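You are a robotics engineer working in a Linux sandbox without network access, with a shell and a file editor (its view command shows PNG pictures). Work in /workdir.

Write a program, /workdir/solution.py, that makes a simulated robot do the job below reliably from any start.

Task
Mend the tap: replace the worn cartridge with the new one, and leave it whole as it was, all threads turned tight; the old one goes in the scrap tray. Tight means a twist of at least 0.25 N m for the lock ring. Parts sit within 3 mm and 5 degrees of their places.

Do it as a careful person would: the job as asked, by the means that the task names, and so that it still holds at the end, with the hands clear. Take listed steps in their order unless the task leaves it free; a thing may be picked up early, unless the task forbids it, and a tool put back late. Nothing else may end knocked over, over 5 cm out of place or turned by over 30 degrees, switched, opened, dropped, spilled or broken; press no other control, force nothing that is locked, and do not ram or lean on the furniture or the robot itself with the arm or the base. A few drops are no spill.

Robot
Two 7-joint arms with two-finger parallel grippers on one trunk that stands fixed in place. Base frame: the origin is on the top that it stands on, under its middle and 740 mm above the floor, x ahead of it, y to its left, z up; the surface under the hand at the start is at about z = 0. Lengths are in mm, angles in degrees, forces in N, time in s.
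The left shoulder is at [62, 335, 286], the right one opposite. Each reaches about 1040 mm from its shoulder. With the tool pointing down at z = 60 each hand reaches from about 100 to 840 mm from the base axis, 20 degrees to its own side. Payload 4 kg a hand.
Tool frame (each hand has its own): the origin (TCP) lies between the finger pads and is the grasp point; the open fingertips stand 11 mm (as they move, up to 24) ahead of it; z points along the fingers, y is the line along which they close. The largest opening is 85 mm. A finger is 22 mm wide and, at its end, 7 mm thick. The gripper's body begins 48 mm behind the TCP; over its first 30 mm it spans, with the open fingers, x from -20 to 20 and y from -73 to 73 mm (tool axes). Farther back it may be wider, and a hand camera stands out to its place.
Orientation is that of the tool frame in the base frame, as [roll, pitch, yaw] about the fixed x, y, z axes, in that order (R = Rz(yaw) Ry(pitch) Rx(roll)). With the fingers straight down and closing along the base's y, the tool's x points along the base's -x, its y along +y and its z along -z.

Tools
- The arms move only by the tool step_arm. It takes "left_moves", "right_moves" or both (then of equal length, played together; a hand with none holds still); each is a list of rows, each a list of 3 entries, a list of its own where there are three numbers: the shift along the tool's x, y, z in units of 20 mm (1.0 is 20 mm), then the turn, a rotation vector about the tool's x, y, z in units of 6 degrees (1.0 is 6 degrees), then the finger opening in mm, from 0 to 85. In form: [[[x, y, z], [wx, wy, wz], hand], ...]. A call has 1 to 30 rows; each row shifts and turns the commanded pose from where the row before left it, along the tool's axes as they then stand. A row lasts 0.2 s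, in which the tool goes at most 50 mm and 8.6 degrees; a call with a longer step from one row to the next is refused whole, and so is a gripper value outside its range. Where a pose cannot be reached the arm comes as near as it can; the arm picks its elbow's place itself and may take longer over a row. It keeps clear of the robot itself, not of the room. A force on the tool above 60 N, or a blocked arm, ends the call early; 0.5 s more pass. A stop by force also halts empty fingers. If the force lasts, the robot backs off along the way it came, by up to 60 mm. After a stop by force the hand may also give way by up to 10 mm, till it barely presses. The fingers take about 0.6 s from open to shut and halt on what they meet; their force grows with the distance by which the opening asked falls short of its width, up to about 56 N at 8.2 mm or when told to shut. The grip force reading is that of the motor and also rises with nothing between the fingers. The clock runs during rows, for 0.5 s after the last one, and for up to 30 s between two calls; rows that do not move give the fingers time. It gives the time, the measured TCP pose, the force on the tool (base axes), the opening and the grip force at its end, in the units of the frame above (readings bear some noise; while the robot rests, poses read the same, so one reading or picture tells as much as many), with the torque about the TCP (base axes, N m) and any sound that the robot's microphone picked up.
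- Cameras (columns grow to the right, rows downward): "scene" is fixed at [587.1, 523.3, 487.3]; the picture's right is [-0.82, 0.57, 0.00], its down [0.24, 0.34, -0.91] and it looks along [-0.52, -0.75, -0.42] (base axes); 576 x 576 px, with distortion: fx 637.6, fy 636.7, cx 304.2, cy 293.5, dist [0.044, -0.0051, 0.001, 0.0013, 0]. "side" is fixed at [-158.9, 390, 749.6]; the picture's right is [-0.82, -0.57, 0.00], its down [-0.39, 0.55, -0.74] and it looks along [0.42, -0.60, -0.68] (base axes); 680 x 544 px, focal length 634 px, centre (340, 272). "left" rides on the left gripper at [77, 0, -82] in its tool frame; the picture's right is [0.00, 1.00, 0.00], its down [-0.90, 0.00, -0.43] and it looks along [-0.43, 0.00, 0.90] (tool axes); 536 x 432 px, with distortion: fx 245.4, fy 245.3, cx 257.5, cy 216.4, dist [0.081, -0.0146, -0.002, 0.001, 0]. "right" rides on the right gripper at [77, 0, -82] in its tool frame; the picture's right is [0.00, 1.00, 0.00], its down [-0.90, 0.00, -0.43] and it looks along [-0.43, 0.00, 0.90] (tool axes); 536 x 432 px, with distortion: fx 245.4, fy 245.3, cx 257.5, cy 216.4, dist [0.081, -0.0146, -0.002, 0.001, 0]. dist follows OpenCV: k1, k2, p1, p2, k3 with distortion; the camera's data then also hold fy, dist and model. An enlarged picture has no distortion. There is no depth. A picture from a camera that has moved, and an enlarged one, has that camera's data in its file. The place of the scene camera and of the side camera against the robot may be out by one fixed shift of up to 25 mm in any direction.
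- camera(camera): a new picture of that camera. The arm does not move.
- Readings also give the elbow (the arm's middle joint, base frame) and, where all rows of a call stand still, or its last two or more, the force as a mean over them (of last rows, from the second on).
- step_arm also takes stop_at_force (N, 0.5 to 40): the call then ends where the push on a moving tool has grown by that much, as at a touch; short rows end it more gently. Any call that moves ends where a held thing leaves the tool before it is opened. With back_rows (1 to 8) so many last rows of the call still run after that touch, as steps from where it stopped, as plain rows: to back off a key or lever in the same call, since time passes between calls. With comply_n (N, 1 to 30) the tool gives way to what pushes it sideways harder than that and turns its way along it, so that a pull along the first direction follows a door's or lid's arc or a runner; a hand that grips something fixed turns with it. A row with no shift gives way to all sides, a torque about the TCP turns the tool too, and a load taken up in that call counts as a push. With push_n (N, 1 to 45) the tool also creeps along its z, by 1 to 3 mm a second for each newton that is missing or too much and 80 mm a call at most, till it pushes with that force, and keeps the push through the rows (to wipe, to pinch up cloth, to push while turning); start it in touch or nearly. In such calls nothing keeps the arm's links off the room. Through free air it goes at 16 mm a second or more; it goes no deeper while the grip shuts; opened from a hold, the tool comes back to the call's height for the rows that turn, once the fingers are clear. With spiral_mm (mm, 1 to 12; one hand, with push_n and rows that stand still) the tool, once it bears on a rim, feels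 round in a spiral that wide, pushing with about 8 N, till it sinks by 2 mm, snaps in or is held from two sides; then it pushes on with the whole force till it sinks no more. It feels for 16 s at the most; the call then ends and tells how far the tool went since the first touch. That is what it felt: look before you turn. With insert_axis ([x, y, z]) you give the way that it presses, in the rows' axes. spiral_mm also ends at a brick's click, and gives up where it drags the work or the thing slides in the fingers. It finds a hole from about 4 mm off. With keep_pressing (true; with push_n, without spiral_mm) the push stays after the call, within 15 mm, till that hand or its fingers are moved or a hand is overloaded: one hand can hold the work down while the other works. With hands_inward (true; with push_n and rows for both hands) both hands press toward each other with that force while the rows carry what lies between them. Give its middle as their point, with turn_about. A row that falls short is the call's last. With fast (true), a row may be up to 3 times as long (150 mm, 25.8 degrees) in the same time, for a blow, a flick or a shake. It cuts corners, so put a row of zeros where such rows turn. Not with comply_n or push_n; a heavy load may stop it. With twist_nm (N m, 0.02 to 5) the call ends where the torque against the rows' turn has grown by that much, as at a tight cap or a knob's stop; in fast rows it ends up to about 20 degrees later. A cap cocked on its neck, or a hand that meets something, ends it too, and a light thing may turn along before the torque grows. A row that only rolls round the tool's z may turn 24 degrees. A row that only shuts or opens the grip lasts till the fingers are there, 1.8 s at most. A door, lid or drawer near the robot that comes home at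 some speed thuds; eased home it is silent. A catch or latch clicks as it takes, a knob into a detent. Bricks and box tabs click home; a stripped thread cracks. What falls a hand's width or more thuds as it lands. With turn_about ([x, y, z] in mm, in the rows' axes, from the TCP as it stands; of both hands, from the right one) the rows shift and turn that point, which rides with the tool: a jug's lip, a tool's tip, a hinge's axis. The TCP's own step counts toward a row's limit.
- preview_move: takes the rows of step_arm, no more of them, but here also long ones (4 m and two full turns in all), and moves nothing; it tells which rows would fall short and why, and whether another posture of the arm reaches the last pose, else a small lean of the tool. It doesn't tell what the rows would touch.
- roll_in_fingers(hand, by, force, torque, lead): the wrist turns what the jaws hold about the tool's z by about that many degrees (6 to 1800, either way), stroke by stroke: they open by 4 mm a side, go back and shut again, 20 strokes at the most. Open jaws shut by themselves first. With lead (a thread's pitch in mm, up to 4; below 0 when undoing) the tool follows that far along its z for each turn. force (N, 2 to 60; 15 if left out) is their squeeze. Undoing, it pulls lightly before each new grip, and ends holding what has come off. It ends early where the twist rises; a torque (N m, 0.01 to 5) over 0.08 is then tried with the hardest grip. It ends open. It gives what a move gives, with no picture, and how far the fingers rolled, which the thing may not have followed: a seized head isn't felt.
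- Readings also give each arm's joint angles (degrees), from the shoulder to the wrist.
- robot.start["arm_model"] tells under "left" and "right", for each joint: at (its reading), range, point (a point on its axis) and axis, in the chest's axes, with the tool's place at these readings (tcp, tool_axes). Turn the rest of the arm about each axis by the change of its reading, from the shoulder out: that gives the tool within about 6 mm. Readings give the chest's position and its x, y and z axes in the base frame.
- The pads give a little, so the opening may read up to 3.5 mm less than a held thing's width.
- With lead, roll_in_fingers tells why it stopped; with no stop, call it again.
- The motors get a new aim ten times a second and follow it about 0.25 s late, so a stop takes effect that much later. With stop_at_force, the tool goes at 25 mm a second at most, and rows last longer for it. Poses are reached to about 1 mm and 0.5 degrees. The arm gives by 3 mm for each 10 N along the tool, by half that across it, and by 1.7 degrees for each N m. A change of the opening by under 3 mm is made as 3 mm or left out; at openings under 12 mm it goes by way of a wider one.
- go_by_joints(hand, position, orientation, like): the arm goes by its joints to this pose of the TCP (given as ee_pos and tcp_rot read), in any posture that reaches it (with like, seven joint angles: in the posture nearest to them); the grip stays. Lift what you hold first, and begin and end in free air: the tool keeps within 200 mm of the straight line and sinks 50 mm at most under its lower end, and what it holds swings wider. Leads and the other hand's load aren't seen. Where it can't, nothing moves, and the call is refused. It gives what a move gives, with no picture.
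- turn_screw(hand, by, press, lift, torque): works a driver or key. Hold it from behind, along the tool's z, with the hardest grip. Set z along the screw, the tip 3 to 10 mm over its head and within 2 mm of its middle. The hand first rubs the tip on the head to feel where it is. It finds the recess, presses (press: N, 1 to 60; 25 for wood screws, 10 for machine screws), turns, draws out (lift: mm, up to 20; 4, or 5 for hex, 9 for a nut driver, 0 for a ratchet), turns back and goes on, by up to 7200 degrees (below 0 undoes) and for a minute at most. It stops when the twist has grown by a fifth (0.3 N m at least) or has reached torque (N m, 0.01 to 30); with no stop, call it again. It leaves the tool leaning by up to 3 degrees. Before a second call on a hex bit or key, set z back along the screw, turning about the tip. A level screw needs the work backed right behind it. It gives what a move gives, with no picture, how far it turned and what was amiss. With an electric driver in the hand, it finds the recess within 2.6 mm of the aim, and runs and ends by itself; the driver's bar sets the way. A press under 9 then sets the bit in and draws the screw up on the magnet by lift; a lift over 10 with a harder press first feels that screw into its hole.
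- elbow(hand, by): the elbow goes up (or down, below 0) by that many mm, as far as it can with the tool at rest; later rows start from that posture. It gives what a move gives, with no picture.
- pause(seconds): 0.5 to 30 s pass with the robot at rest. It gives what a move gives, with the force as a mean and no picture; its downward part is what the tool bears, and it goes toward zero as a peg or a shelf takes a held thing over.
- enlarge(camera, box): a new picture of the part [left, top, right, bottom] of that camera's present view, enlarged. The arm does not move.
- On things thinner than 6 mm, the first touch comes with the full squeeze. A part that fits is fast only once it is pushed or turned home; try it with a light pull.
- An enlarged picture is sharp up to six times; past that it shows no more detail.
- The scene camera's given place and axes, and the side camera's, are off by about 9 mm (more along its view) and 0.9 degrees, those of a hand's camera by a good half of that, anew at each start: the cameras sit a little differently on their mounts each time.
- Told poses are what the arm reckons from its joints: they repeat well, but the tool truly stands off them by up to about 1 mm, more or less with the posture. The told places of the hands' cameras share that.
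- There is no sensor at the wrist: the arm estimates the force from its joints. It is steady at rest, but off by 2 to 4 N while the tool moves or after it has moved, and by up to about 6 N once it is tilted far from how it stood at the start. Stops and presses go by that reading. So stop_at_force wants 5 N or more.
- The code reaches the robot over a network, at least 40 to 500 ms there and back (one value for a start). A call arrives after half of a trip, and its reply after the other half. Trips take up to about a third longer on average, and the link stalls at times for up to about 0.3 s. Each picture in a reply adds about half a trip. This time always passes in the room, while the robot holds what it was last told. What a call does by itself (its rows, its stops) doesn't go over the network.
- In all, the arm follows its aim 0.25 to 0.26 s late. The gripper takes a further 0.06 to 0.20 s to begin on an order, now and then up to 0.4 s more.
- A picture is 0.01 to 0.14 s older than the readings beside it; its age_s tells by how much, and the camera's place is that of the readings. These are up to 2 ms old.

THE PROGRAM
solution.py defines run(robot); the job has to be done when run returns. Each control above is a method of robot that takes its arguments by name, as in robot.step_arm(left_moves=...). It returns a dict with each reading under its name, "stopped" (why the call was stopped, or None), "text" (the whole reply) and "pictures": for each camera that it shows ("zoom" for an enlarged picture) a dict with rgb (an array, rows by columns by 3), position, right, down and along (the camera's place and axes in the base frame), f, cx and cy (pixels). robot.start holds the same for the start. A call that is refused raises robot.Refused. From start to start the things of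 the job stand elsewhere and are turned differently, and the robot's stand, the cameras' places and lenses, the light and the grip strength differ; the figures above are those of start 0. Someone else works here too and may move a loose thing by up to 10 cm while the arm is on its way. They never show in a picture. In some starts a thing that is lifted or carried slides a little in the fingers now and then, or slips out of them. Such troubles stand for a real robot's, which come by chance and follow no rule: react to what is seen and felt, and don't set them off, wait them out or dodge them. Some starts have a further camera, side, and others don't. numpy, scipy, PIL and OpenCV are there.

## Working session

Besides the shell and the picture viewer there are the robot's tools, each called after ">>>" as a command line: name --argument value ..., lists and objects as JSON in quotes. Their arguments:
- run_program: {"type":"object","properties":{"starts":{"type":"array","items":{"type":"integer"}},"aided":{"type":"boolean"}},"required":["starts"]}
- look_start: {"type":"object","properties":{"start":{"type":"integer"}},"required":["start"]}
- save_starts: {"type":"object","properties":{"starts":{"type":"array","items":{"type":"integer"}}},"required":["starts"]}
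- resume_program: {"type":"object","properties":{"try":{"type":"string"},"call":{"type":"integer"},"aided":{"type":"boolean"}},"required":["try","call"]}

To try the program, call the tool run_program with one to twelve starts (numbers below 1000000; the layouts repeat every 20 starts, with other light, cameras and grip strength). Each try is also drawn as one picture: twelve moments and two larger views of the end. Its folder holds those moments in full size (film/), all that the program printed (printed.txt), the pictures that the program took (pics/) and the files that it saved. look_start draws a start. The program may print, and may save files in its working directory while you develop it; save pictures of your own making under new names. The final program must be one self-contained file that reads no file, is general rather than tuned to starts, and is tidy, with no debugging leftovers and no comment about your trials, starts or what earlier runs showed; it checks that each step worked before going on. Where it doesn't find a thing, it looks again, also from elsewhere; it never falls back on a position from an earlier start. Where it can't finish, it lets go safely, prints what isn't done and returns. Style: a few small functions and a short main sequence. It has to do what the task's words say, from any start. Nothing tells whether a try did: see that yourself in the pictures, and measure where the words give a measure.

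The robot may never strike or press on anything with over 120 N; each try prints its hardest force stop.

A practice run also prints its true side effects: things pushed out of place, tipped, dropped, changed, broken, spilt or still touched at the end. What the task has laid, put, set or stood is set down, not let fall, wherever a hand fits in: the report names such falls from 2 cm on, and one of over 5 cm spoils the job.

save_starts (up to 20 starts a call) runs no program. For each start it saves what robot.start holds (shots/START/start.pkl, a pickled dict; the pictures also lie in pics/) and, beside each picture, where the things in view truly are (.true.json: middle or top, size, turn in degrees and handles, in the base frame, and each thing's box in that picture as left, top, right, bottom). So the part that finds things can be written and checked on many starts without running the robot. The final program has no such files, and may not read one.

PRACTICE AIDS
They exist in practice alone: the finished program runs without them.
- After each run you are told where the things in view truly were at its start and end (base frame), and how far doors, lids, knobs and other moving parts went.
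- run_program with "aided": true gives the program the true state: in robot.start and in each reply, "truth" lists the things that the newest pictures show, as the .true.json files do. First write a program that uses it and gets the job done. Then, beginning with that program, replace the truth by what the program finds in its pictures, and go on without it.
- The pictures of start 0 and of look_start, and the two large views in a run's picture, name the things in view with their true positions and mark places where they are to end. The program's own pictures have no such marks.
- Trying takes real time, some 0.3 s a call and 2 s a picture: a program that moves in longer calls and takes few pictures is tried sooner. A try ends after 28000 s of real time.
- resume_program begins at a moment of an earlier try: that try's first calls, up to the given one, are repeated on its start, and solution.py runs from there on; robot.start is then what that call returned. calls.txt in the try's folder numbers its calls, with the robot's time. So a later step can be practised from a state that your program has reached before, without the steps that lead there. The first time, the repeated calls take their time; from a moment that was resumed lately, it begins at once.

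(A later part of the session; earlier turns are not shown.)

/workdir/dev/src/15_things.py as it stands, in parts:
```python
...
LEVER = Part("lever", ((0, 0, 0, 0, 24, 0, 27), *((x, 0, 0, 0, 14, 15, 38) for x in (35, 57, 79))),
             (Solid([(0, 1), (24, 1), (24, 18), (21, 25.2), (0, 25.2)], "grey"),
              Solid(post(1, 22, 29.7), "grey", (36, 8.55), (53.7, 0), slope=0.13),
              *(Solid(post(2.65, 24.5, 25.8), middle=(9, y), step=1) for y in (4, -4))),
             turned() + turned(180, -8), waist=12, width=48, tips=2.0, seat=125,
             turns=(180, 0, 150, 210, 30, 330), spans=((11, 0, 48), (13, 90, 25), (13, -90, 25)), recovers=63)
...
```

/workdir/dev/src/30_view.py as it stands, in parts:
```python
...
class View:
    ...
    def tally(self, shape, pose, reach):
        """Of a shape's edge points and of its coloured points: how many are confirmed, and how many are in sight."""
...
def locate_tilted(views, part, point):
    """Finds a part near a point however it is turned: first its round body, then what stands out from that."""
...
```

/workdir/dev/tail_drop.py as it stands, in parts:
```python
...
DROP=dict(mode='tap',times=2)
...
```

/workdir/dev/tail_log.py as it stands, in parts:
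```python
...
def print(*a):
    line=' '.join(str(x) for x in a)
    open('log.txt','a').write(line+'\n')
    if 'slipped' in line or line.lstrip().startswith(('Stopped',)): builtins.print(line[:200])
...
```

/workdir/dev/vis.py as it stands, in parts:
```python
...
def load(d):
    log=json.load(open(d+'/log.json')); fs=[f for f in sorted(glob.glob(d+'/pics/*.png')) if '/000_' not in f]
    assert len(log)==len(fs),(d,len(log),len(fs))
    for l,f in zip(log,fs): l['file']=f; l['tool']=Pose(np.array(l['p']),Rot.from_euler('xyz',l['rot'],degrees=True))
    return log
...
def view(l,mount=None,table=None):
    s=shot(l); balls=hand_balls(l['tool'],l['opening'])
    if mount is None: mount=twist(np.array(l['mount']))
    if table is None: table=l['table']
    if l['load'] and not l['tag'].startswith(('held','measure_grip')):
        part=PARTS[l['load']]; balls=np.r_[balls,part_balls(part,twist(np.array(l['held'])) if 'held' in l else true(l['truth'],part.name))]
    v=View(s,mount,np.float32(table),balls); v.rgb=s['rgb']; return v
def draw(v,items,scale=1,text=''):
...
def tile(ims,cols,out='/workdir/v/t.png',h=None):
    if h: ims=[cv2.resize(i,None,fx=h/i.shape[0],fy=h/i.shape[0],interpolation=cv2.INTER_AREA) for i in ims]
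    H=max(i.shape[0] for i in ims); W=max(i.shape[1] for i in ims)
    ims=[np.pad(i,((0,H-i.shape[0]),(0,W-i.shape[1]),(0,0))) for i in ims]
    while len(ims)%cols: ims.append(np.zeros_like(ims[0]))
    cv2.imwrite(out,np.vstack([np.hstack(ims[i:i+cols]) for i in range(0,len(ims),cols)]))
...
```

>>> run_program --starts '[1,6,14,3,5,8]' --aided true

```text
start 1: the program ran to its end; ended at 2317 s after 1102 calls; force stops 0; side effects: none; picture: runs/027_start1/film.png
truly, at the start (base frame, mm): new cartridge middle [140.0, -98.0, 36.0], turned 88.0 degrees; dome cover middle [290.0, 50.0, 110.0], turned -90.0 degrees; tap lever middle [290.0, 84.0, 144.0], turned -90.0 degrees; faucet scrap top [270.0, 295.0, 4.0], turned -90.0 degrees; leaflet middle [513.0, 62.0, 133.0], turned -93.0 degrees; tap body middle [290.0, 78.0, 55.0], turned -90.0 degrees; scrap tray middle [270.0, 295.0, 15.0], turned -90.0 degrees
truly, at the end (base frame, mm): new cartridge middle [140.0, -98.0, 36.0], turned 88.0 degrees; lock ring middle [460.0, -321.0, 8.0], turned -138.0 degrees; dome cover middle [342.0, -298.0, 12.0], turned -82.0 degrees; tap lever middle [274.0, -118.0, 18.0], turned 179.0 degrees; worn cartridge middle [388.0, -421.0, 19.0], turned -105.0 degrees; faucet scrap top [269.0, 295.0, 4.0], turned -90.0 degrees
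Stopped: the worn cartridge cannot be put into the tray. Not done: scrap the worn cartridge, fit the new cartridge, fit the lock ring, fit the dome, fit the lever

start 6: the program ran to its end; ended at 1270 s after 653 calls; force stops 0; side effects: faucet body tipped; faucet body was pushed out of place; picture: runs/027_start6/film.png
truly, at the start (base frame, mm): new cartridge middle [278.0, -189.0, 36.0], turned 61.0 degrees; dome cover middle [290.0, 0.0, 110.0], turned -90.0 degrees; tap lever middle [290.0, 34.0, 144.0], turned -90.0 degrees; faucet scrap top [270.0, 245.0, 4.0], turned -90.0 degrees; leaflet middle [550.0, -25.0, 133.0], turned -86.0 degrees; scrap tray middle [270.0, 245.0, 15.0], turned -90.0 degrees; tap body middle [290.0, 28.0, 55.0], turned -90.0 degrees
truly, at the end (base frame, mm): new cartridge middle [278.0, -189.0, 36.0], turned 61.0 degrees; lock ring middle [350.0, -200.0, 26.0], turned 102.0 degrees; dome cover middle [381.0, -388.0, 12.0], turned 83.0 degrees; tap lever middle [375.0, -282.0, 12.0], turned -179.0 degrees; worn cartridge middle [351.0, -198.0, 27.0], turned 103.0 degrees; faucet scrap top [270.0, 245.0, 4.0], turned -90.0 degrees; leaflet middle [550.0, -25.0, 133.0], turned -86.0 degrees; scrap tray middle [270.0, 245.0, 15.0], turned -90.0 degrees; tap body middle [342.0, -166.0, 74.0], turned 103.0 degrees
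Stopped: the tap cannot be found. Not done: park the lock ring, scrap the worn cartridge, fit the new cartridge, fit the lock ring, fit the dome, fit the lever

start 14: the program ran to its end; ended at 1014 s after 477 calls; force stops 0; side effects: none; picture: runs/027_start14/film.png
truly, at the start (base frame, mm): new cartridge middle [433.0, -124.0, 36.0], turned -37.0 degrees; dome cover middle [290.0, 0.0, 110.0], turned -90.0 degrees; tap lever middle [290.0, 34.0, 144.0], turned -90.0 degrees; faucet scrap top [270.0, 245.0, 4.0], turned -90.0 degrees; leaflet middle [637.0, 92.0, 133.0], turned -82.0 degrees; tap body middle [290.0, 28.0, 55.0], turned -90.0 degrees; scrap tray middle [270.0, 245.0, 15.0], turned -90.0 degrees
truly, at the end (base frame, mm): new cartridge middle [433.0, -124.0, 36.0], turned -37.0 degrees; lock ring middle [404.0, -237.0, 26.0], turned -131.0 degrees; dome cover middle [321.0, -160.0, 12.0], turned 49.0 degrees; tap lever middle [108.0, -98.0, 19.0], turned 35.0 degrees; worn cartridge middle [289.0, -3.0, 106.0], turned -91.0 degrees; faucet scrap top [270.0, 245.0, 4.0], turned -90.0 degrees; small enamel tin middle [700.0, -520.0, 36.0], turned -77.0 degrees; tap body middle [288.0, 25.0, 55.0], turned -91.0 degrees; leaflet middle [637.0, 92.0, 133.0], turned -82.0 degrees
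Stopped: no clear way for the hand. Not done: scrap the worn cartridge, fit the new cartridge, fit the lock ring, fit the dome, fit the lever

start 3: the program ran to its end; ended at 450 s after 191 calls; force stops 0; side effects: none; picture: runs/027_start3/film.png
truly, at the start (base frame, mm): new cartridge middle [172.0, 71.0, 36.0], turned 109.0 degrees; dome cover middle [290.0, 50.0, 110.0], turned -90.0 degrees; tap lever middle [290.0, 84.0, 144.0], turned -90.0 degrees; faucet scrap top [270.0, 295.0, 4.0], turned -90.0 degrees; leaflet middle [522.0, 46.0, 133.0], turned -106.0 degrees; tap body middle [290.0, 78.0, 55.0], turned -90.0 degrees; scrap tray middle [270.0, 295.0, 15.0], turned -90.0 degrees
truly, at the end (base frame, mm): new cartridge middle [172.0, 71.0, 36.0], turned 109.0 degrees; lock ring middle [290.0, 50.0, 107.0], turned -90.0 degrees; dome cover middle [290.0, 50.0, 110.0], turned -90.0 degrees; tap lever middle [438.0, 171.0, 19.0], turned -100.0 degrees; worn cartridge middle [291.0, 50.0, 105.0], turned -90.0 degrees; faucet scrap top [270.0, 295.0, 4.0], turned -90.0 degrees; tap body middle [290.0, 78.0, 55.0], turned -90.0 degrees; scrap tray middle [270.0, 295.0, 15.0], turned -90.0 degrees; leaflet middle [524.0, 46.0, 133.0], turned -106.0 degrees
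Stopped: no way to get the fingers round the lever. Not done: park the lever, park the dome, park the lock ring, scrap the worn cartridge, fit the new cartridge, fit the lock ring, fit the dome, fit t

start 5: the program ran to its end; ended at 1636 s after 824 calls; force stops 0; side effects: faucet worn was dropped, not set down; faucet ring was dropped, not set down; faucet lever was dropped, not set down; picture: runs/027_start5/film.png
truly, at the start (base frame, mm): new cartridge middle [250.0, -394.0, 36.0], turned -110.0 degrees; dome cover middle [240.0, -150.0, 110.0], turned -90.0 degrees; tap lever middle [240.0, -116.0, 144.0], turned -90.0 degrees; faucet scrap top [220.0, 95.0, 4.0], turned -90.0 degrees; leaflet middle [521.0, -97.0, 133.0], turned -96.0 degrees; small enamel tin middle [650.0, -670.0, 36.0], turned -77.0 degrees; tap body middle [240.0, -122.0, 55.0], turned -90.0 degrees
truly, at the end (base frame, mm): new cartridge middle [250.0, -394.0, 36.0], turned -110.0 degrees; lock ring middle [458.0, -484.0, 26.0], turned 147.0 degrees; dome cover middle [337.0, -465.0, 29.0], turned -2.0 degrees; tap lever middle [67.0, -125.0, 18.0], turned -2.0 degrees; worn cartridge middle [120.0, -272.0, 17.0], turned 134.0 degrees; faucet scrap top [224.0, 99.0, 4.0], turned -89.0 degrees; tap body middle [241.0, -124.0, 55.0], turned -91.0 degrees; scrap tray middle [224.0, 99.0, 15.0], turned -89.0 degrees; leaflet middle [522.0, -96.0, 133.0], turned -96.0 degrees
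Stopped: the worn cartridge cannot be picked up. Not done: scrap the worn cartridge, fit the new cartridge, fit the lock ring, fit the dome, fit the lever

start 8: the program ran to its end; ended at 520 s after 224 calls; force stops 0; side effects: none; picture: runs/027_start8/film.png
truly, at the start (base frame, mm): new cartridge middle [256.0, -310.0, 36.0], turned -26.0 degrees; dome cover middle [240.0, -150.0, 110.0], turned -90.0 degrees; tap lever middle [240.0, -116.0, 144.0], turned -90.0 degrees; faucet scrap top [220.0, 95.0, 4.0], turned -90.0 degrees; leaflet middle [451.0, -51.0, 133.0], turned -90.0 degrees; tap body middle [240.0, -122.0, 55.0], turned -90.0 degrees
truly, at the end (base frame, mm): new cartridge middle [256.0, -310.0, 36.0], turned -26.0 degrees; lock ring middle [240.0, -151.0, 107.0], turned -90.0 degrees; dome cover middle [240.0, -151.0, 110.0], turned -90.0 degrees; tap lever middle [211.0, -107.0, 69.0], turned -151.0 degrees; worn cartridge middle [241.0, -151.0, 105.0], turned -90.0 degrees; faucet scrap top [220.0, 95.0, 4.0], turned -90.0 degrees; leaflet middle [451.0, -51.0, 133.0], turned -90.0 degrees; tap body middle [240.0, -123.0, 55.0], turned -90.0 degrees; scrap tray middle [220.0, 95.0, 15.0], turned -90.0 degrees
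Stopped: no way to get the fingers round the lever. Not done: park the lever, park the dome, park the lock ring, scrap the worn cartridge, fit the new cartridge, fit the lock ring, fit the dome, fit t
```

```bash
cd /workdir && cat > dev/brief.sh <<'EOF'
# usage: brief.sh run [from-pattern]
sed -n "/${2:-DROP}/,\$p" /workdir/runs/$1/log.txt | grep -v -E "swing|measure_tap tap True|heard|stop_at|MOVED|let fall|^retrieve|^set_down" | sed -E 's/ cpu [0-9]+//; s/\[ +/[/g; s/ +\]/]/g; s/  +/ /g; s/\.[0-9]([] ])/\1/g; s/\.([] ])/\1/g' | cut -c1-${3:-170}
EOF
bash dev/brief.sh 027_start6 | head -70; grep -n -E "MOVED.*tap body" runs/027_start6/log.txt | head -5 | cut -c1-200
```

```text
 DROP lever from [288 0 174 89] rel tap [0 0 174]
 LANDED lever [386.0, 131.0, 12] rel [131 -96 12] yaw -86 tilt 174 leads [395 85 20] [385 135 20] [385 185 20] [289 -0 125] [375 475 20] pic 19
 inspect lever at [395 85 20] 0.81 183 [387 97 25 93 174] TRUE [386.0, 131.0, 12] -86 tilt 174 pic 22
pick_up 354 call 179 lever
 grasp lever width 48 turn -135 lean 175 world lean 4 direct False leeway 14 righted 171
 measure lever True 0.67 [387 95 25 93 174] TRUE [386.0, 131.0, 12] -86 tilt 174 pic 24
park 372 call 187
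 grip lever 0.78 [338 -279 73 -1 172] TRUE [375.0, -283.0, 61] 180 tilt 171 slid [0 -0 -1] pic 25
 measure lever True 0.66 [340 -281 28 0 171] TRUE [375.0, -282.0, 12] -179 tilt 174 pic 26
take_off 391 call 197 dome
 DROP dome from [289 -0 148 89] rel tap [0 0 148]
 LANDED dome [290.0, -1.0, 111] rel [-0 -0 111] yaw -94 tilt 0 leads [325 -265 20] [375 -265 20] [289 -0 125] [425 -275 20] [75 345 20] pic 29
 inspect dome at [325 -265 20] 0.38 -17 [337 -280 15 179 156] err [47 -279 -83 93] pic 32
 inspect dome at [375 -265 20] 0.52 75 [405 -266 3 114 92] err [115 -265 -95 28] pic 35
 inspect dome at [289 -0 125] 0.89 292 [289 -0 99 61 0] err [-0 1 0 -24] pic 38
pick_up 520 call 268 dome
 grasp dome width 56 turn 30 lean 0 world lean 0 direct True leeway 9 righted 0
 measure dome True 0.85 [289 -0 99 61 0] err [-0 0 0 -24] pic 41
 DROP dome from [268 27 176 90] rel tap [27 20 176]
 LANDED dome [308.0, 121.0, 12] rel [121 -18 12] yaw -7 tilt 180 leads [335 -255 20] [335 -305 20] [395 -265 20] [325 125 20] [289 -0 125] pic 42
 inspect dome at [335 -255 20] 0.39 -5 [340 -281 15 -3 159] TRUE [308.0, 121.0, 12] -7 tilt 180 pic 45
 inspect dome at [335 -305 20] 0.39 -13 [342 -280 20 59 165] TRUE [308.0, 121.0, 12] -7 tilt 180 pic 48
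 inspect dome at [395 -265 20] 0.51 72 [403 -265 3 104 92] TRUE [308.0, 121.0, 12] -7 tilt 180 pic 51
 inspect dome at [325 125 20] 0.77 239 [307 122 22 -0 178] TRUE [308.0, 121.0, 12] -7 tilt 180 pic 54
pick_up 683 call 349 dome
 grasp dome width 56 turn 75 lean 147 world lean 32 direct False leeway 2 righted 90
 measure dome True 0.59 [309 119 22 0 178] TRUE [308.0, 121.0, 12] -7 tilt 180 pic 56
park 700 call 361
 grip dome 0.37 [379 -384 68 20 90] TRUE [378.0, -376.0, 74] 44 tilt 30 slid [0 0 0] pic 57
 measure dome False 0.25 [380 -397 28 13 89] err [-0 -9 28 110] pic 58
 LANDED dome [381.0, -388.0, 12] rel [-387 -91 12] yaw 83 tilt 0 leads [415 -265 20] [325 -265 20] [385 -385 20] [355 -305 20] [365 -215 20] pic 59
 inspect dome at [415 -265 20] 0.49 55 [405 -286 25 -96 97] err [24 101 25 0] pic 62
 inspect dome at [325 -265 20] 0.37 -32 [340 -282 15 -1 160] err [-40 106 15 95] pic 65
 inspect dome at [385 -385 20] 0.95 227 [380 -387 -0 21 0] err [-0 1 -0 118] pic 68
take_off 827 call 426 lock ring
 measure_tap tap False 0 [290 -2 0 89 0] TRUE [342.0, -166.0, 74] 103 tilt 116 pic 70
 measure_tap tap False 0 [289 -1 0 89 0] TRUE [342.0, -166.0, 74] 103 tilt 116 pic 72
 sweep tap [497 93]/0:0.30 [509 132]/0:0.22 [347 -179]/0:0.20 pic 75
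 inspect tap at [497 93 15] 0.17 -388 [499 89 0 92 0] TRUE [342.0, -166.0, 74] 103 tilt 116 pic 75
 inspect tap at [508 132 15] 0.17 -376 [495 122 0 -89 0] TRUE [342.0, -166.0, 74] 103 tilt 116 pic 77
 sweep tap [489 100]/0:0.34 [489 100]/0:0.33 [194 243]/0:0.26 pic 80
 inspect tap at [489 100 15] 0.19 -352 [504 99 0 -89 0] TRUE [342.0, -166.0, 74] 103 tilt 116 pic 80
 inspect tap at [489 99 15] 0.14 -418 [503 80 0 -89 0] TRUE [342.0, -166.0, 74] 103 tilt 116 pic 82
 inspect tap at [193 242 15] 0.09 -470 [223 244 0 -3 0] TRUE [342.0, -166.0, 74] 103 tilt 116 pic 84
 sweep tap [504 -19]/0:0.34 [559 -181]/0:0.31 [352 -204]/0:0.21 pic 87
 inspect tap at [504 -18 15] 0 -336 [505 0 0 -89 0] TRUE [342.0, -166.0, 74] 103 tilt 116 pic 87
 inspect tap at [558 -180 15] 0.17 -369 [551 -164 0 90 0] TRUE [342.0, -166.0, 74] 103 tilt 116 pic 89
 inspect tap at [352 -204 15] 0.11 -445 [353 -229 0 -63 0] TRUE [342.0, -166.0, 74] 103 tilt 116 pic 91
 sweep tap [494 100]/0:0.34 [281 309]/0:0.32 [502 -11]/0:0.27 pic 94
 inspect tap at [493 99 15] 0.17 -395 [498 89 0 90 0] TRUE [342.0, -166.0, 74] 103 tilt 116 pic 94
 inspect tap at [281 309 15] 0.11 -457 [268 281 0 -88 0] TRUE [342.0, -166.0, 74] 103 tilt 116 pic 96
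 inspect tap at [502 -11 15] 0 -343 [509 -0 0 -90 0] TRUE [342.0, -166.0, 74] 103 tilt 116 pic 98
 sweep tap [55 303]/0:0.36 [532 -175]/0:0.28 [488 137]/0:0.25 pic 101
 inspect tap at [54 303 15] 0 -414 [88 336 0 55 0] TRUE [342.0, -166.0, 74] 103 tilt 116 pic 101
 inspect tap at [532 -175 15] 0 -324 [514 -155 0 -88 0] TRUE [342.0, -166.0, 74] 103 tilt 116 pic 103
 inspect tap at [488 137 15] 0.16 -402 [499 133 0 -89 0] TRUE [342.0, -166.0, 74] 103 tilt 116 pic 105
Stopped: the tap cannot be found Not done: park the lock ring, scrap the worn cartridge, fit the new cartridge, fit the lock ring, fit the dome, fit the lever
withdraw 1265 call 651
81:   MOVED 698.9 tap body [290.0, 27.0, 55.0] -90.0 -> [297.0, 23.0, 55.0] -94.0 0 hand [309.5 121.4  27.8]
83:   MOVED 703.7 tap body [298.0, 23.0, 55.0] -94.0 -> [307.0, 89.0, 102.0] -100.0 88 hand [311.  119.7 203.4]
84:   MOVED 705.1 tap body [307.0, 89.0, 102.0] -100.0 -> [320.0, -4.0, 92.0] 97.0 101 hand [329.3  -6.6 206.6]
85:   MOVED 708.7 tap body [320.0, -4.0, 92.0] 97.0 -> [342.0, -166.0, 74.0] 103.0 116 hand [ 388.4 -391.9  204.7]
```

```bash
cd /workdir && for s in 3 8; do echo "=== $s"; bash dev/brief.sh 027_start$s; done; echo === 14; bash dev/brief.sh 027_start14 | grep -v -E "inspect .* 0\.[0-4][0-9]* |pick_up|^park"
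```

```text
=== 3
 DROP lever from [309 51 173 89] rel tap [1 -19 173]
 LANDED lever [438.0, 171.0, 19] rel [121 -148 19] yaw -100 tilt 90 leads [425 135 20] [425 485 20] [290 50 125] [425 285 20] [425 335 20] pic 17
 inspect lever at [425 135 20] 0.59 125 [413 142 24 79 91] TRUE [438.0, 171.0, 19] -100 tilt 90 pic 20
 inspect lever at [425 485 20] 0 0 [425 485 0 0 0] TRUE [438.0, 171.0, 19] -100 tilt 90 pic 23
 inspect lever at [289 50 125] 0.47 41 [292 55 124 90 145] TRUE [438.0, 171.0, 19] -100 tilt 90 pic 23
 inspect lever at [425 285 20] 0.39 -7 [451 251 32 -113 77] TRUE [438.0, 171.0, 19] -100 tilt 90 pic 26
 inspect lever at [425 335 20] 0.13 -146 [454 301 27 -70 59] TRUE [438.0, 171.0, 19] -100 tilt 90 pic 29
pick_up 432 call 189 lever
 grasp lever NONE [413 142 24 79 91] TRUE [438.0, 171.0, 19] -100 tilt 90
Stopped: no way to get the fingers round the lever Not done: park the lever, park the dome, park the lock ring, scrap the worn cartridge, fit the new cartridge, fit the l
withdraw 432 call 189
=== 8
 DROP lever from [236 -152 155 90] rel tap [-3 3 155]
 LANDED lever [211.0, -107.0, 69] rel [42 28 69] yaw -151 tilt 90 leads [195 -115 20] [240 -149 125] [275 -175 20] [195 -165 20] [235 -85 20] pic 19
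 inspect lever at [195 -115 20] 0.58 100 [202 -131 40 31 91] TRUE [211.0, -107.0, 69] -151 tilt 90 pic 22
 inspect lever at [239 -149 125] 0.52 56 [237 -142 117 128 134] TRUE [211.0, -107.0, 69] -151 tilt 90 pic 25
 inspect lever at [275 -175 20] 0.39 -6 [295 -136 7 -178 82] TRUE [211.0, -107.0, 69] -151 tilt 90 pic 28
 inspect lever at [195 -165 20] 0.34 -21 [206 -118 44 -30 95] TRUE [211.0, -107.0, 69] -151 tilt 90 pic 31
 inspect lever at [235 -85 20] 0.59 103 [202 -131 40 30 90] TRUE [211.0, -107.0, 69] -151 tilt 90 pic 34
pick_up 505 call 222 lever
 grasp lever NONE [202 -131 40 30 90] TRUE [211.0, -107.0, 69] -151 tilt 90
Stopped: no way to get the fingers round the lever Not done: park the lever, park the dome, park the lock ring, scrap the worn cartridge, fit the new cartridge, fit the l
withdraw 505 call 222
=== 14
 DROP lever from [277 31 148 89] rel tap [31 12 148]
 LANDED lever [108.0, -98.0, 19] rel [-99 181 19] yaw 35 tilt 90 leads [145 -85 20] [95 -105 20] [290 -0 125] [195 -85 20] [335 35 20] pic 17
 inspect lever at [145 -85 20] 0.67 173 [145 -94 24 -144 90] TRUE [108.0, -98.0, 19] 35 tilt 90 pic 20
 inspect lever at [95 -105 20] 0.67 174 [145 -95 24 -145 90] TRUE [108.0, -98.0, 19] 35 tilt 90 pic 23
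take_off 425 call 178 dome
 DROP dome from [299 -18 152 89] rel tap [-18 -10 152]
 LANDED dome [297.0, -14.0, 124] rel [-13 -7 124] yaw -99 tilt 39 leads [155 -75 20] [290 -1 125] [115 -105 20] [335 25 20] [285 25 20] pic 37
 inspect dome at [155 -75 20] 0.51 59 [148 -91 23 46 89] TRUE [297.0, -14.0, 124] -99 tilt 39 pic 40
 inspect dome at [289 -0 125] 0.87 255 [292 -6 114 -46 39] TRUE [297.0, -14.0, 124] -99 tilt 39 pic 43
 grasp dome width 56 turn 165 lean 14 world lean 26 direct False leeway 14 righted 0
 measure dome True 0.87 [292 -6 114 -47 39] TRUE [297.0, -14.0, 124] -99 tilt 39 pic 46
 grip dome 0.81 [321 -160 44 89 0] err [0 -1 0 -139] slid [-0 -0 1] pic 47
 measure dome True 0.79 [321 -160 0 88 0] err [0 -0 0 -140] pic 48
take_off 587 call 261 lock ring
 DROP lock ring from [289 -0 182 89] rel tap [-0 0 182]
 LANDED lock ring [290.0, 0.0, 113] rel [-0 0 113] yaw -100 tilt 0 leads [155 -75 20] [345 -155 20] [290 0 125] [295 -155 20] [115 -105 20] pic 51
 inspect lock ring at [290 0 125] 0.87 280 [289 -0 106 -63 0] err [-0 -0 0 -143] pic 60
 grasp lock ring width 50 turn 90 lean 0 world lean 0 direct True leeway 9 righted 0
 measure lock ring True 0.85 [290 -0 106 -63 0] err [0 -0 0 -143] pic 63
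 DROP lock ring from [320 -15 171 89] rel tap [-15 -30 171]
 LANDED lock ring [386.0, -40.0, 8] rel [-39 -96 8] yaw 74 tilt 180 leads [345 -155 20] [155 -75 20] [395 -45 20] [290 0 125] [295 -165 20] pic 64
 inspect lock ring at [395 -45 20] 0.92 292 [385 -40 15 0 179] TRUE [386.0, -40.0, 8] 74 tilt 180 pic 73
 grasp lock ring width 50 turn 150 lean 147 world lean 33 direct False leeway 12 righted 89
 measure lock ring True 0.83 [386 -39 15 1 179] TRUE [386.0, -40.0, 8] 74 tilt 180 pic 75
 grip lock ring 0.79 [403 -243 68 48 89] TRUE [400.0, -239.0, 70] -131 tilt 89 slid [-0 -0 2] pic 76
 measure lock ring True 0.68 [408 -240 25 48 89] TRUE [404.0, -237.0, 26] -131 tilt 90 pic 77
take_off 1008 call 475 worn cartridge
Stopped: no clear way for the hand Not done: scrap the worn cartridge, fit the new cartridge, fit the lock ring, fit the dome, fit the lever
withdraw 1008 call 475
 !! 1014 [470 -288 260] ['right hand out of reach, approached as far as the arm can: row 8 (row 8: joint 6 at its end (1 is at the shoulder); short by 10 mm and 0 degrees
```

```bash
cd /workdir && for s in 1 5; do echo "=== $s"; bash dev/brief.sh 027_start$s DROP 150 | grep -v -E "inspect .* 0\.[0-4][0-9]* |pick_up|^park|DROP" | sed -E 's/ leads.*//' | head -75; done
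```

```text
=== 1
 LANDED lever [339.0, 105.0, 44] rel [56 -48 44] yaw -1 tilt 29
 inspect lever at [385 105 20] 0.84 371 [358 104 12 179 29] TRUE [339.0, 105.0, 44] -1 tilt 29 pic 22
 grasp lever width 48 turn 0 lean 14 world lean 16 direct False leeway 7 righted 0
 measure lever True 0.69 [358 104 12 179 29] TRUE [339.0, 105.0, 44] -1 tilt 29 pic 25
 grip lever 0.85 [239 -119 43 -0 0] err [0 -0 -0 0] slid [-0 0 1] pic 26
 measure lever True 0.63 [239 -119 0 -0 0] err [-0 -1 0 0] pic 27
take_off 353 call 157 dome
 LANDED dome [290.0, 49.0, 116] rel [0 0 116] yaw -90 tilt 8
 inspect dome at [325 -125 20] 0.57 102 [293 -134 5 -73 102] TRUE [290.0, 49.0, 116] -90 tilt 8 pic 33
 inspect dome at [265 -135 20] 0.55 95 [299 -105 42 -80 85] TRUE [290.0, 49.0, 116] -90 tilt 8 pic 36
 inspect dome at [290 48 125] 0.91 310 [290 49 103 173 8] TRUE [290.0, 49.0, 116] -90 tilt 8 pic 39
 grasp dome width 56 turn -120 lean 0 world lean 8 direct True leeway 11 righted 0
 measure dome True 0.94 [290 49 103 173 8] TRUE [290.0, 49.0, 116] -90 tilt 8 pic 42
 LANDED dome [290.0, 50.0, 111] rel [1 0 111] yaw -174 tilt 0
 inspect dome at [325 -125 20] 0.58 110 [293 -134 6 -72 102] err [3 -184 -93 -78] pic 46
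 inspect dome at [265 -135 20] 0.53 81 [300 -105 43 -79 84] err [10 -155 -55 -85] pic 49
 inspect dome at [290 48 125] 0.92 312 [290 48 99 -2 0] err [0 -1 0 -8] pic 52
 grasp dome width 56 turn 60 lean 0 world lean 0 direct True leeway 9 righted 0
 measure dome True 0.87 [290 49 99 -2 0] err [0 -0 0 -8] pic 55
 grip dome 0 [339 -299 44 89 0] err [-0 -0 0 -8] slid [-0 0 0] pic 56
 measure dome True 0.92 [341 -299 0 89 0] err [-0 -1 0 -8] pic 57
take_off 687 call 336 lock ring
 LANDED lock ring [279.0, 57.0, 126] rel [8 11 126] yaw -118 tilt 51
 inspect lock ring at [290 48 125] 0.86 233 [283 52 121 106 51] TRUE [279.0, 57.0, 126] -118 tilt 51 pic 72
 grasp lock ring width 50 turn -165 lean 28 world lean 23 direct False leeway 14 righted 0
 measure lock ring True 0.83 [284 51 121 106 51] TRUE [279.0, 57.0, 126] -118 tilt 51 pic 75
 grip lock ring 0.98 [460 -318 45 89 0] err [-0 0 0 46] slid [-0 -0 1] pic 76
 measure lock ring True 0.85 [460 -321 0 89 0] err [0 -0 0 47] pic 77
take_off 1020 call 489 worn cartridge
 LANDED worn cartridge [277.0, 63.0, 146] rel [14 13 146] yaw -91 tilt 0
 inspect worn cartridge at [290 48 125] 0.82 404 [276 62 110 -0 0] err [0 -0 0 0] pic 95
 grasp worn cartridge width 10 turn 0 lean 0 world lean 0 direct True leeway 58 righted 0
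 measure worn cartridge True 0.72 [276 62 110 -1 0] err [1 -0 0 -0] pic 98
 LANDED worn cartridge [384.0, 8.0, 17] rel [-40 -93 17] yaw 168 tilt 90
 inspect worn cartridge at [385 15 20] 0.79 180 [392 41 20 53 91] TRUE [384.0, 8.0, 17] 168 tilt 90 pic 111
 grasp worn cartridge width 70 turn -105 lean 90 world lean 14 direct False leeway 8 righted 90
 measure worn cartridge True 0.74 [391 42 20 54 91] TRUE [384.0, 8.0, 17] 168 tilt 90 pic 113
scrap 1495 call 712
 grip worn cartridge 0.82 [299 291 96 -91 89] TRUE [263.0, 292.0, 95] 88 tilt 89 slid [0 -0 2] pic 114
 measure scrap tray True 0.85 [270 293 0 90 0] err [0 -1 0 0] pic 115
 sweep scrap tray [272 293]/0:0.79 [170 299]/0:0.41 [276 395]/0:0.21 pic 117
 inspect scrap tray at [271 292 15] 0.65 142 [269 293 0 89 0] err [-0 -1 0 -0] pic 117
 grip worn cartridge 0.76 [299 294 97 -87 90] TRUE [263.0, 295.0, 95] 90 tilt 90 slid [-0 0 2] pic 123
 measure scrap tray True 0.75 [270 293 0 90 0] err [0 -2 0 0] pic 124
 sweep scrap tray [271 293]/0:0.80 [169 310]/0:0.40 [279 395]/0:0.20 pic 126
 inspect scrap tray at [271 293 15] 0.68 154 [268 292 0 89 0] err [-0 -2 0 -0] pic 126
 grip worn cartridge 0 [299 291 98 -89 90] TRUE [262.0, 293.0, 97] 89 tilt 90 slid [-0 0 0] pic 132
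 measure scrap tray True 0.76 [270 292 0 90 0] err [1 -2 0 -0] pic 133
 sweep scrap tray [271 293]/0:0.79 [169 313]/0:0.40 [278 395]/0:0.20 pic 135
 inspect scrap tray at [271 292 15] 0.64 135 [268 294 0 89 0] err [-0 -0 0 -0] pic 135
 grip worn cartridge 0.82 [298 293 98 -89 89] TRUE [263.0, 294.0, 97] 90 tilt 89 slid [-0 -0 -0] pic 139
 measure scrap tray True 0.79 [269 292 0 89 0] err [0 -2 0 -0] pic 140
 sweep scrap tray [271 293]/0:0.77 [169 306]/0:0.39 [470 220]/0:0.22 pic 142
 inspect scrap tray at [270 293 15] 0.69 165 [268 292 0 89 0] err [-0 -2 0 -0] pic 142
 grip worn cartridge 0.84 [298 291 97 -88 90] TRUE [262.0, 292.0, 96] 90 tilt 90 slid [-0 -0 1] pic 148
 measure scrap tray True 0.77 [269 292 0 89 0] err [0 -2 0 -0] pic 149
 sweep scrap tray [271 293]/0:0.78 [169 311]/0:0.39 [260 396]/0:0.18 pic 151
 inspect scrap tray at [271 293 15] 0.71 174 [268 292 0 89 0] err [-0 -2 0 -0] pic 151
Stopped: the worn cartridge cannot be put into the tray Not done: scrap the worn cartridge, fit the new cartridge, fit the lock ring, fit the dome, fi
withdraw 2068 call 1012
 grip worn cartridge 0.25 [352 -412 64 75 90] TRUE [387.0, -421.0, 63] -105 tilt 90 slid [0 0 0] pic 155
 measure worn cartridge False 0.44 [352 -412 20 76 90] TRUE [388.0, -421.0, 19] -105 tilt 90 pic 156
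 LANDED worn cartridge [388.0, -421.0, 19] rel [-469 -97 19] yaw -105 tilt 90
 inspect worn cartridge at [375 -415 20] 0.66 174 [353 -411 21 -97 89] TRUE [388.0, -421.0, 19] -105 tilt 90 pic 166
=== 5
 LANDED lever [177.0, 29.0, 18] rel [180 62 18] yaw 179 tilt 0
 inspect lever at [165 15 20] 0.78 234 [142 28 0 0 3] err [-0 -0 0 1] pic 23
 grasp lever width 48 turn 30 lean 0 world lean 0 direct True leeway 21 righted 0
 measure lever True 0.76 [143 28 0 -0 0] err [0 -1 0 0] pic 25
 LANDED lever [69.0, -125.0, 18] rel [26 171 18] yaw -2 tilt 0
 inspect lever at [115 -125 20] 0.84 263 [102 -127 -0 177 0] err [-0 -1 -0 -0] pic 29
take_off 378 call 178 dome
 LANDED dome [170.0, -141.0, 22] rel [9 70 22] yaw -95 tilt 147
 inspect dome at [125 -135 20] 0.51 83 [155 -143 38 -169 120] TRUE [170.0, -141.0, 22] -95 tilt 147 pic 36
 inspect dome at [175 -155 20] 0.87 413 [164 -142 32 179 148] TRUE [170.0, -141.0, 22] -95 tilt 147 pic 39
 grasp dome width 56 turn 165 lean 147 world lean 8 direct False leeway 2 righted 97
 measure dome True 0.88 [164 -142 32 -176 148] TRUE [170.0, -141.0, 22] -95 tilt 147 pic 42
 grip dome 0.86 [339 -469 70 -105 97] TRUE [339.0, -458.0, 68] -3 tilt 97 slid [1 0 4] pic 43
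 measure dome True 0 [337 -473 29 -104 97] TRUE [337.0, -465.0, 29] -2 tilt 90 pic 44
take_off 538 call 264 lock ring
 LANDED lock ring [384.0, -223.0, 8] rel [-72 -143 8] yaw -88 tilt 180
 inspect lock ring at [115 -115 20] 0 -117 [79 -134 43 172 87] TRUE [384.0, -223.0, 8] -88 tilt 180 pic 50
 inspect lock ring at [375 -215 20] 0.91 290 [384 -223 15 0 179] TRUE [384.0, -223.0, 8] -88 tilt 180 pic 56
 grasp lock ring width 50 turn 15 lean 161 world lean 19 direct False leeway 6 righted 93
 measure lock ring True 0.78 [384 -223 15 1 179] TRUE [384.0, -223.0, 8] -88 tilt 180 pic 58
 grip lock ring 0.69 [458 -482 69 -154 94] TRUE [460.0, -479.0, 70] 147 tilt 93 slid [0 0 4] pic 59
 measure lock ring True 0.79 [456 -488 25 -164 93] TRUE [458.0, -484.0, 26] 147 tilt 90 pic 60
take_off 829 call 401 worn cartridge
 LANDED worn cartridge [120.0, -272.0, 17] rel [-120 120 17] yaw 134 tilt 90
 inspect worn cartridge at [145 -255 20] 0.85 183 [146 -248 18 72 91] TRUE [120.0, -272.0, 17] 134 tilt 90 pic 69
 grasp worn cartridge width 36 turn -15 lean 119 world lean 31 direct False leeway 7 righted 90
 measure worn cartridge True 0.72 [145 -248 18 71 91] TRUE [120.0, -272.0, 17] 134 tilt 90 pic 71
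 LANDED worn cartridge [120.0, -272.0, 17] rel [-120 120 17] yaw 134 tilt 90
 inspect worn cartridge at [135 -255 20] 0 166 [146 -248 19 71 91] TRUE [120.0, -272.0, 17] 134 tilt 90 pic 75
 grasp worn cartridge width 36 turn -15 lean 119 world lean 32 direct False leeway 8 righted 90
 measure worn cartridge True 0.74 [145 -248 19 70 91] TRUE [120.0, -272.0, 17] 134 tilt 90 pic 77
 LANDED worn cartridge [120.0, -272.0, 17] rel [-120 120 17] yaw 134 tilt 90
 inspect worn cartridge at [135 -255 20] 0 168 [146 -248 19 70 91] TRUE [120.0, -272.0, 17] 134 tilt 90 pic 84
 grasp worn cartridge width 36 turn -15 lean 119 world lean 31 direct False leeway 7 righted 90
 measure worn cartridge True 0.74 [145 -248 19 69 91] TRUE [120.0, -272.0, 17] 134 tilt 90 pic 86
 LANDED worn cartridge [120.0, -272.0, 17] rel [-120 120 17] yaw 134 tilt 90
 inspect worn cartridge at [135 -255 20] 0.78 160 [146 -248 18 81 91] TRUE [120.0, -272.0, 17] 134 tilt 90 pic 93
 grasp worn cartridge width 36 turn -15 lean 126 world lean 37 direct False leeway 12 righted 90
 measure worn cartridge True 0.72 [145 -248 18 79 91] TRUE [120.0, -272.0, 17] 134 tilt 90 pic 95
 LANDED worn cartridge [120.0, -272.0, 17] rel [-120 120 17] yaw 134 tilt 90
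 inspect worn cartridge at [135 -255 20] 0.82 176 [146 -248 18 57 91] TRUE [120.0, -272.0, 17] 134 tilt 90 pic 99
 grasp worn cartridge width 36 turn -15 lean 119 world lean 31 direct False leeway 7 righted 90
 measure worn cartridge True 0.71 [145 -248 18 56 91] TRUE [120.0, -272.0, 17] 134 tilt 90 pic 101
 LANDED worn cartridge [120.0, -272.0, 17] rel [-120 120 17] yaw 134 tilt 90
 inspect worn cartridge at [135 -255 20] 0.79 161 [147 -248 19 57 91] TRUE [120.0, -272.0, 17] 134 tilt 90 pic 105
 grasp worn cartridge width 36 turn -15 lean 119 world lean 31 direct False leeway 7 righted 90
 measure worn cartridge True 0.74 [145 -248 19 56 91] TRUE [120.0, -272.0, 17] 134 tilt 90 pic 107
 LANDED worn cartridge [120.0, -272.0, 17] rel [-120 120 17] yaw 134 tilt 90
 inspect worn cartridge at [135 -255 20] 0.78 158 [146 -248 18 67 91] TRUE [120.0, -272.0, 17] 134 tilt 90 pic 111
 grasp worn cartridge width 36 turn -15 lean 119 world lean 31 direct False leeway 7 righted 90
 measure worn cartridge True 0.74 [145 -248 18 66 91] TRUE [120.0, -272.0, 17] 134 tilt 90 pic 113
 LANDED worn cartridge [120.0, -272.0, 17] rel [-120 120 17] yaw 134 tilt 90
 inspect worn cartridge at [135 -255 20] 0.82 174 [147 -248 18 15 91] TRUE [120.0, -272.0, 17] 134 tilt 90 pic 120
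 grasp worn cartridge width 36 turn 15 lean 119 world lean 31 direct False leeway 6 righted 90
 measure worn cartridge True 0.62 [145 -248 18 14 91] TRUE [120.0, -272.0, 17] 134 tilt 90 pic 122
 LANDED worn cartridge [120.0, -272.0, 17] rel [-120 120 17] yaw 134 tilt 90
 inspect worn cartridge at [135 -255 20] 0.77 155 [146 -248 19 78 91] TRUE [120.0, -272.0, 17] 134 tilt 90 pic 129
Stopped: the worn cartridge cannot be picked up Not done: scrap the worn cartridge, fit the new cartridge, fit the lock ring, fit the dome, fit the le
withdraw 1632 call 821
```

```bash
cd /workdir && cat > v/e4.py <<'EOF'
import sys; sys.path.insert(0,'/workdir/dev')
from vis import *
ims=[]
for run,g,pt in (('027_start3',(20,21,22),(425,135,20)),('027_start8',(22,23,24),(195,-115,20)),('027_start14',(20,21,22),(145,-85,20))):
    log=load('/workdir/runs/'+run); views=[view(log[i]) for i in g]
    f=locate_tilted(views,LEVER,np.array(pt,float)); print(f.share,[v.tally(LEVER.shape,f.pose,0.9) for v in views])
    ims+=[draw(v,[(LEVER.shape,f.pose)]) for v in views]
tile(ims,3,h=434)
EOF
export OMP_NUM_THREADS=1 OPENBLAS_NUM_THREADS=1; timeout 550 python3 v/e4.py; grep -A12 -m1 "grasp worn cartridge width 36" runs/027_start5/log.txt | cut -c1-260
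```

```text
0.5920245398773006 [(np.int64(143), 220, np.int64(61), np.int64(80)), (np.int64(101), 206, np.int64(45), np.int64(80)), (np.int64(142), 226, np.int64(70), np.int64(80))]
0.5796064400715564 [(np.int64(98), 180, np.int64(72), np.int64(80)), (np.int64(132), 216, np.int64(42), np.int64(80)), (np.int64(94), 163, np.int64(43), np.int64(80))]
0.6718995290423861 [(np.int64(112), 190, np.int64(59), np.int64(80)), (np.int64(173), 234, np.int64(55), np.int64(80)), (np.int64(143), 213, np.int64(59), np.int64(80))]
   grasp worn cartridge width 36 turn -15 lean 119 world lean 31 direct False leeway 7 righted 90 cpu 0
   measure worn cartridge True 0.72 [ 145.7 -248.1   18.4   71.2   91.4] TRUE [120.0, -272.0, 17.0] 134.0 tilt 90 cpu 0 pic 71
    976.4 {'stop_at_force': 8} [ 137.6 -262.3   30.3] -129 [1.2 1.4 2.9] 0.08
   swing 992.8 [58.0, 25.0, -1.0, 46.0, 0.0, 109.0, 30.0]
   LANDED worn cartridge [120.0, -272.0, 17.0] rel [-120.2  120.5   17. ] yaw 134.0 tilt 90 leads [ 135. -255.   20.] [ 115. -125.   20.] [ 365. -475.   20.] [ 475. -495.   20.] [  55. -115.   20.] pic 72
   inspect worn cartridge at [ 135. -255.   20.] 0.8 166 [ 146.9 -248.4   19.1   71.5   91.1] TRUE [120.0, -272.0, 17.0] 134.0 tilt 90 cpu 2 pic 75
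   grasp worn cartridge width 36 turn -15 lean 119 world lean 32 direct False leeway 8 righted 90 cpu 0
   measure worn cartridge True 0.74 [ 145.6 -248.4   19.1   70.8   91.1] TRUE [120.0, -272.0, 17.0] 134.0 tilt 90 cpu 0 pic 77
    1039.1 {'stop_at_force': 8} [ 137.1 -261.9   30.1] -129 [-0.4  1.7  2.1] 0.25
   swing 1055.5 [59.0, 25.0, -1.0, 45.0, 1.0, 109.0, 30.0]
   LANDED worn cartridge [120.0, -272.0, 17.0] rel [-120.2  120.5   17. ] yaw 134.0 tilt 90 leads [ 125. -125.   20.] [ 135. -255.   20.] [ 365. -465.   20.] [ 475. -495.   20.] [  65. -115.   20.] pic 78
   swing 1076.0 [58.0, -12.0, -3.0, 89.0, -1.0, 103.0, -78.0]
   inspect worn cartridge at [ 125. -125.   20.] 0.13 -88 [ 107.4 -122.9   42.9   75.5  158.4] TRUE [120.0, -272.0, 17.0] 134.0 tilt 90 cpu 19 pic 81
```

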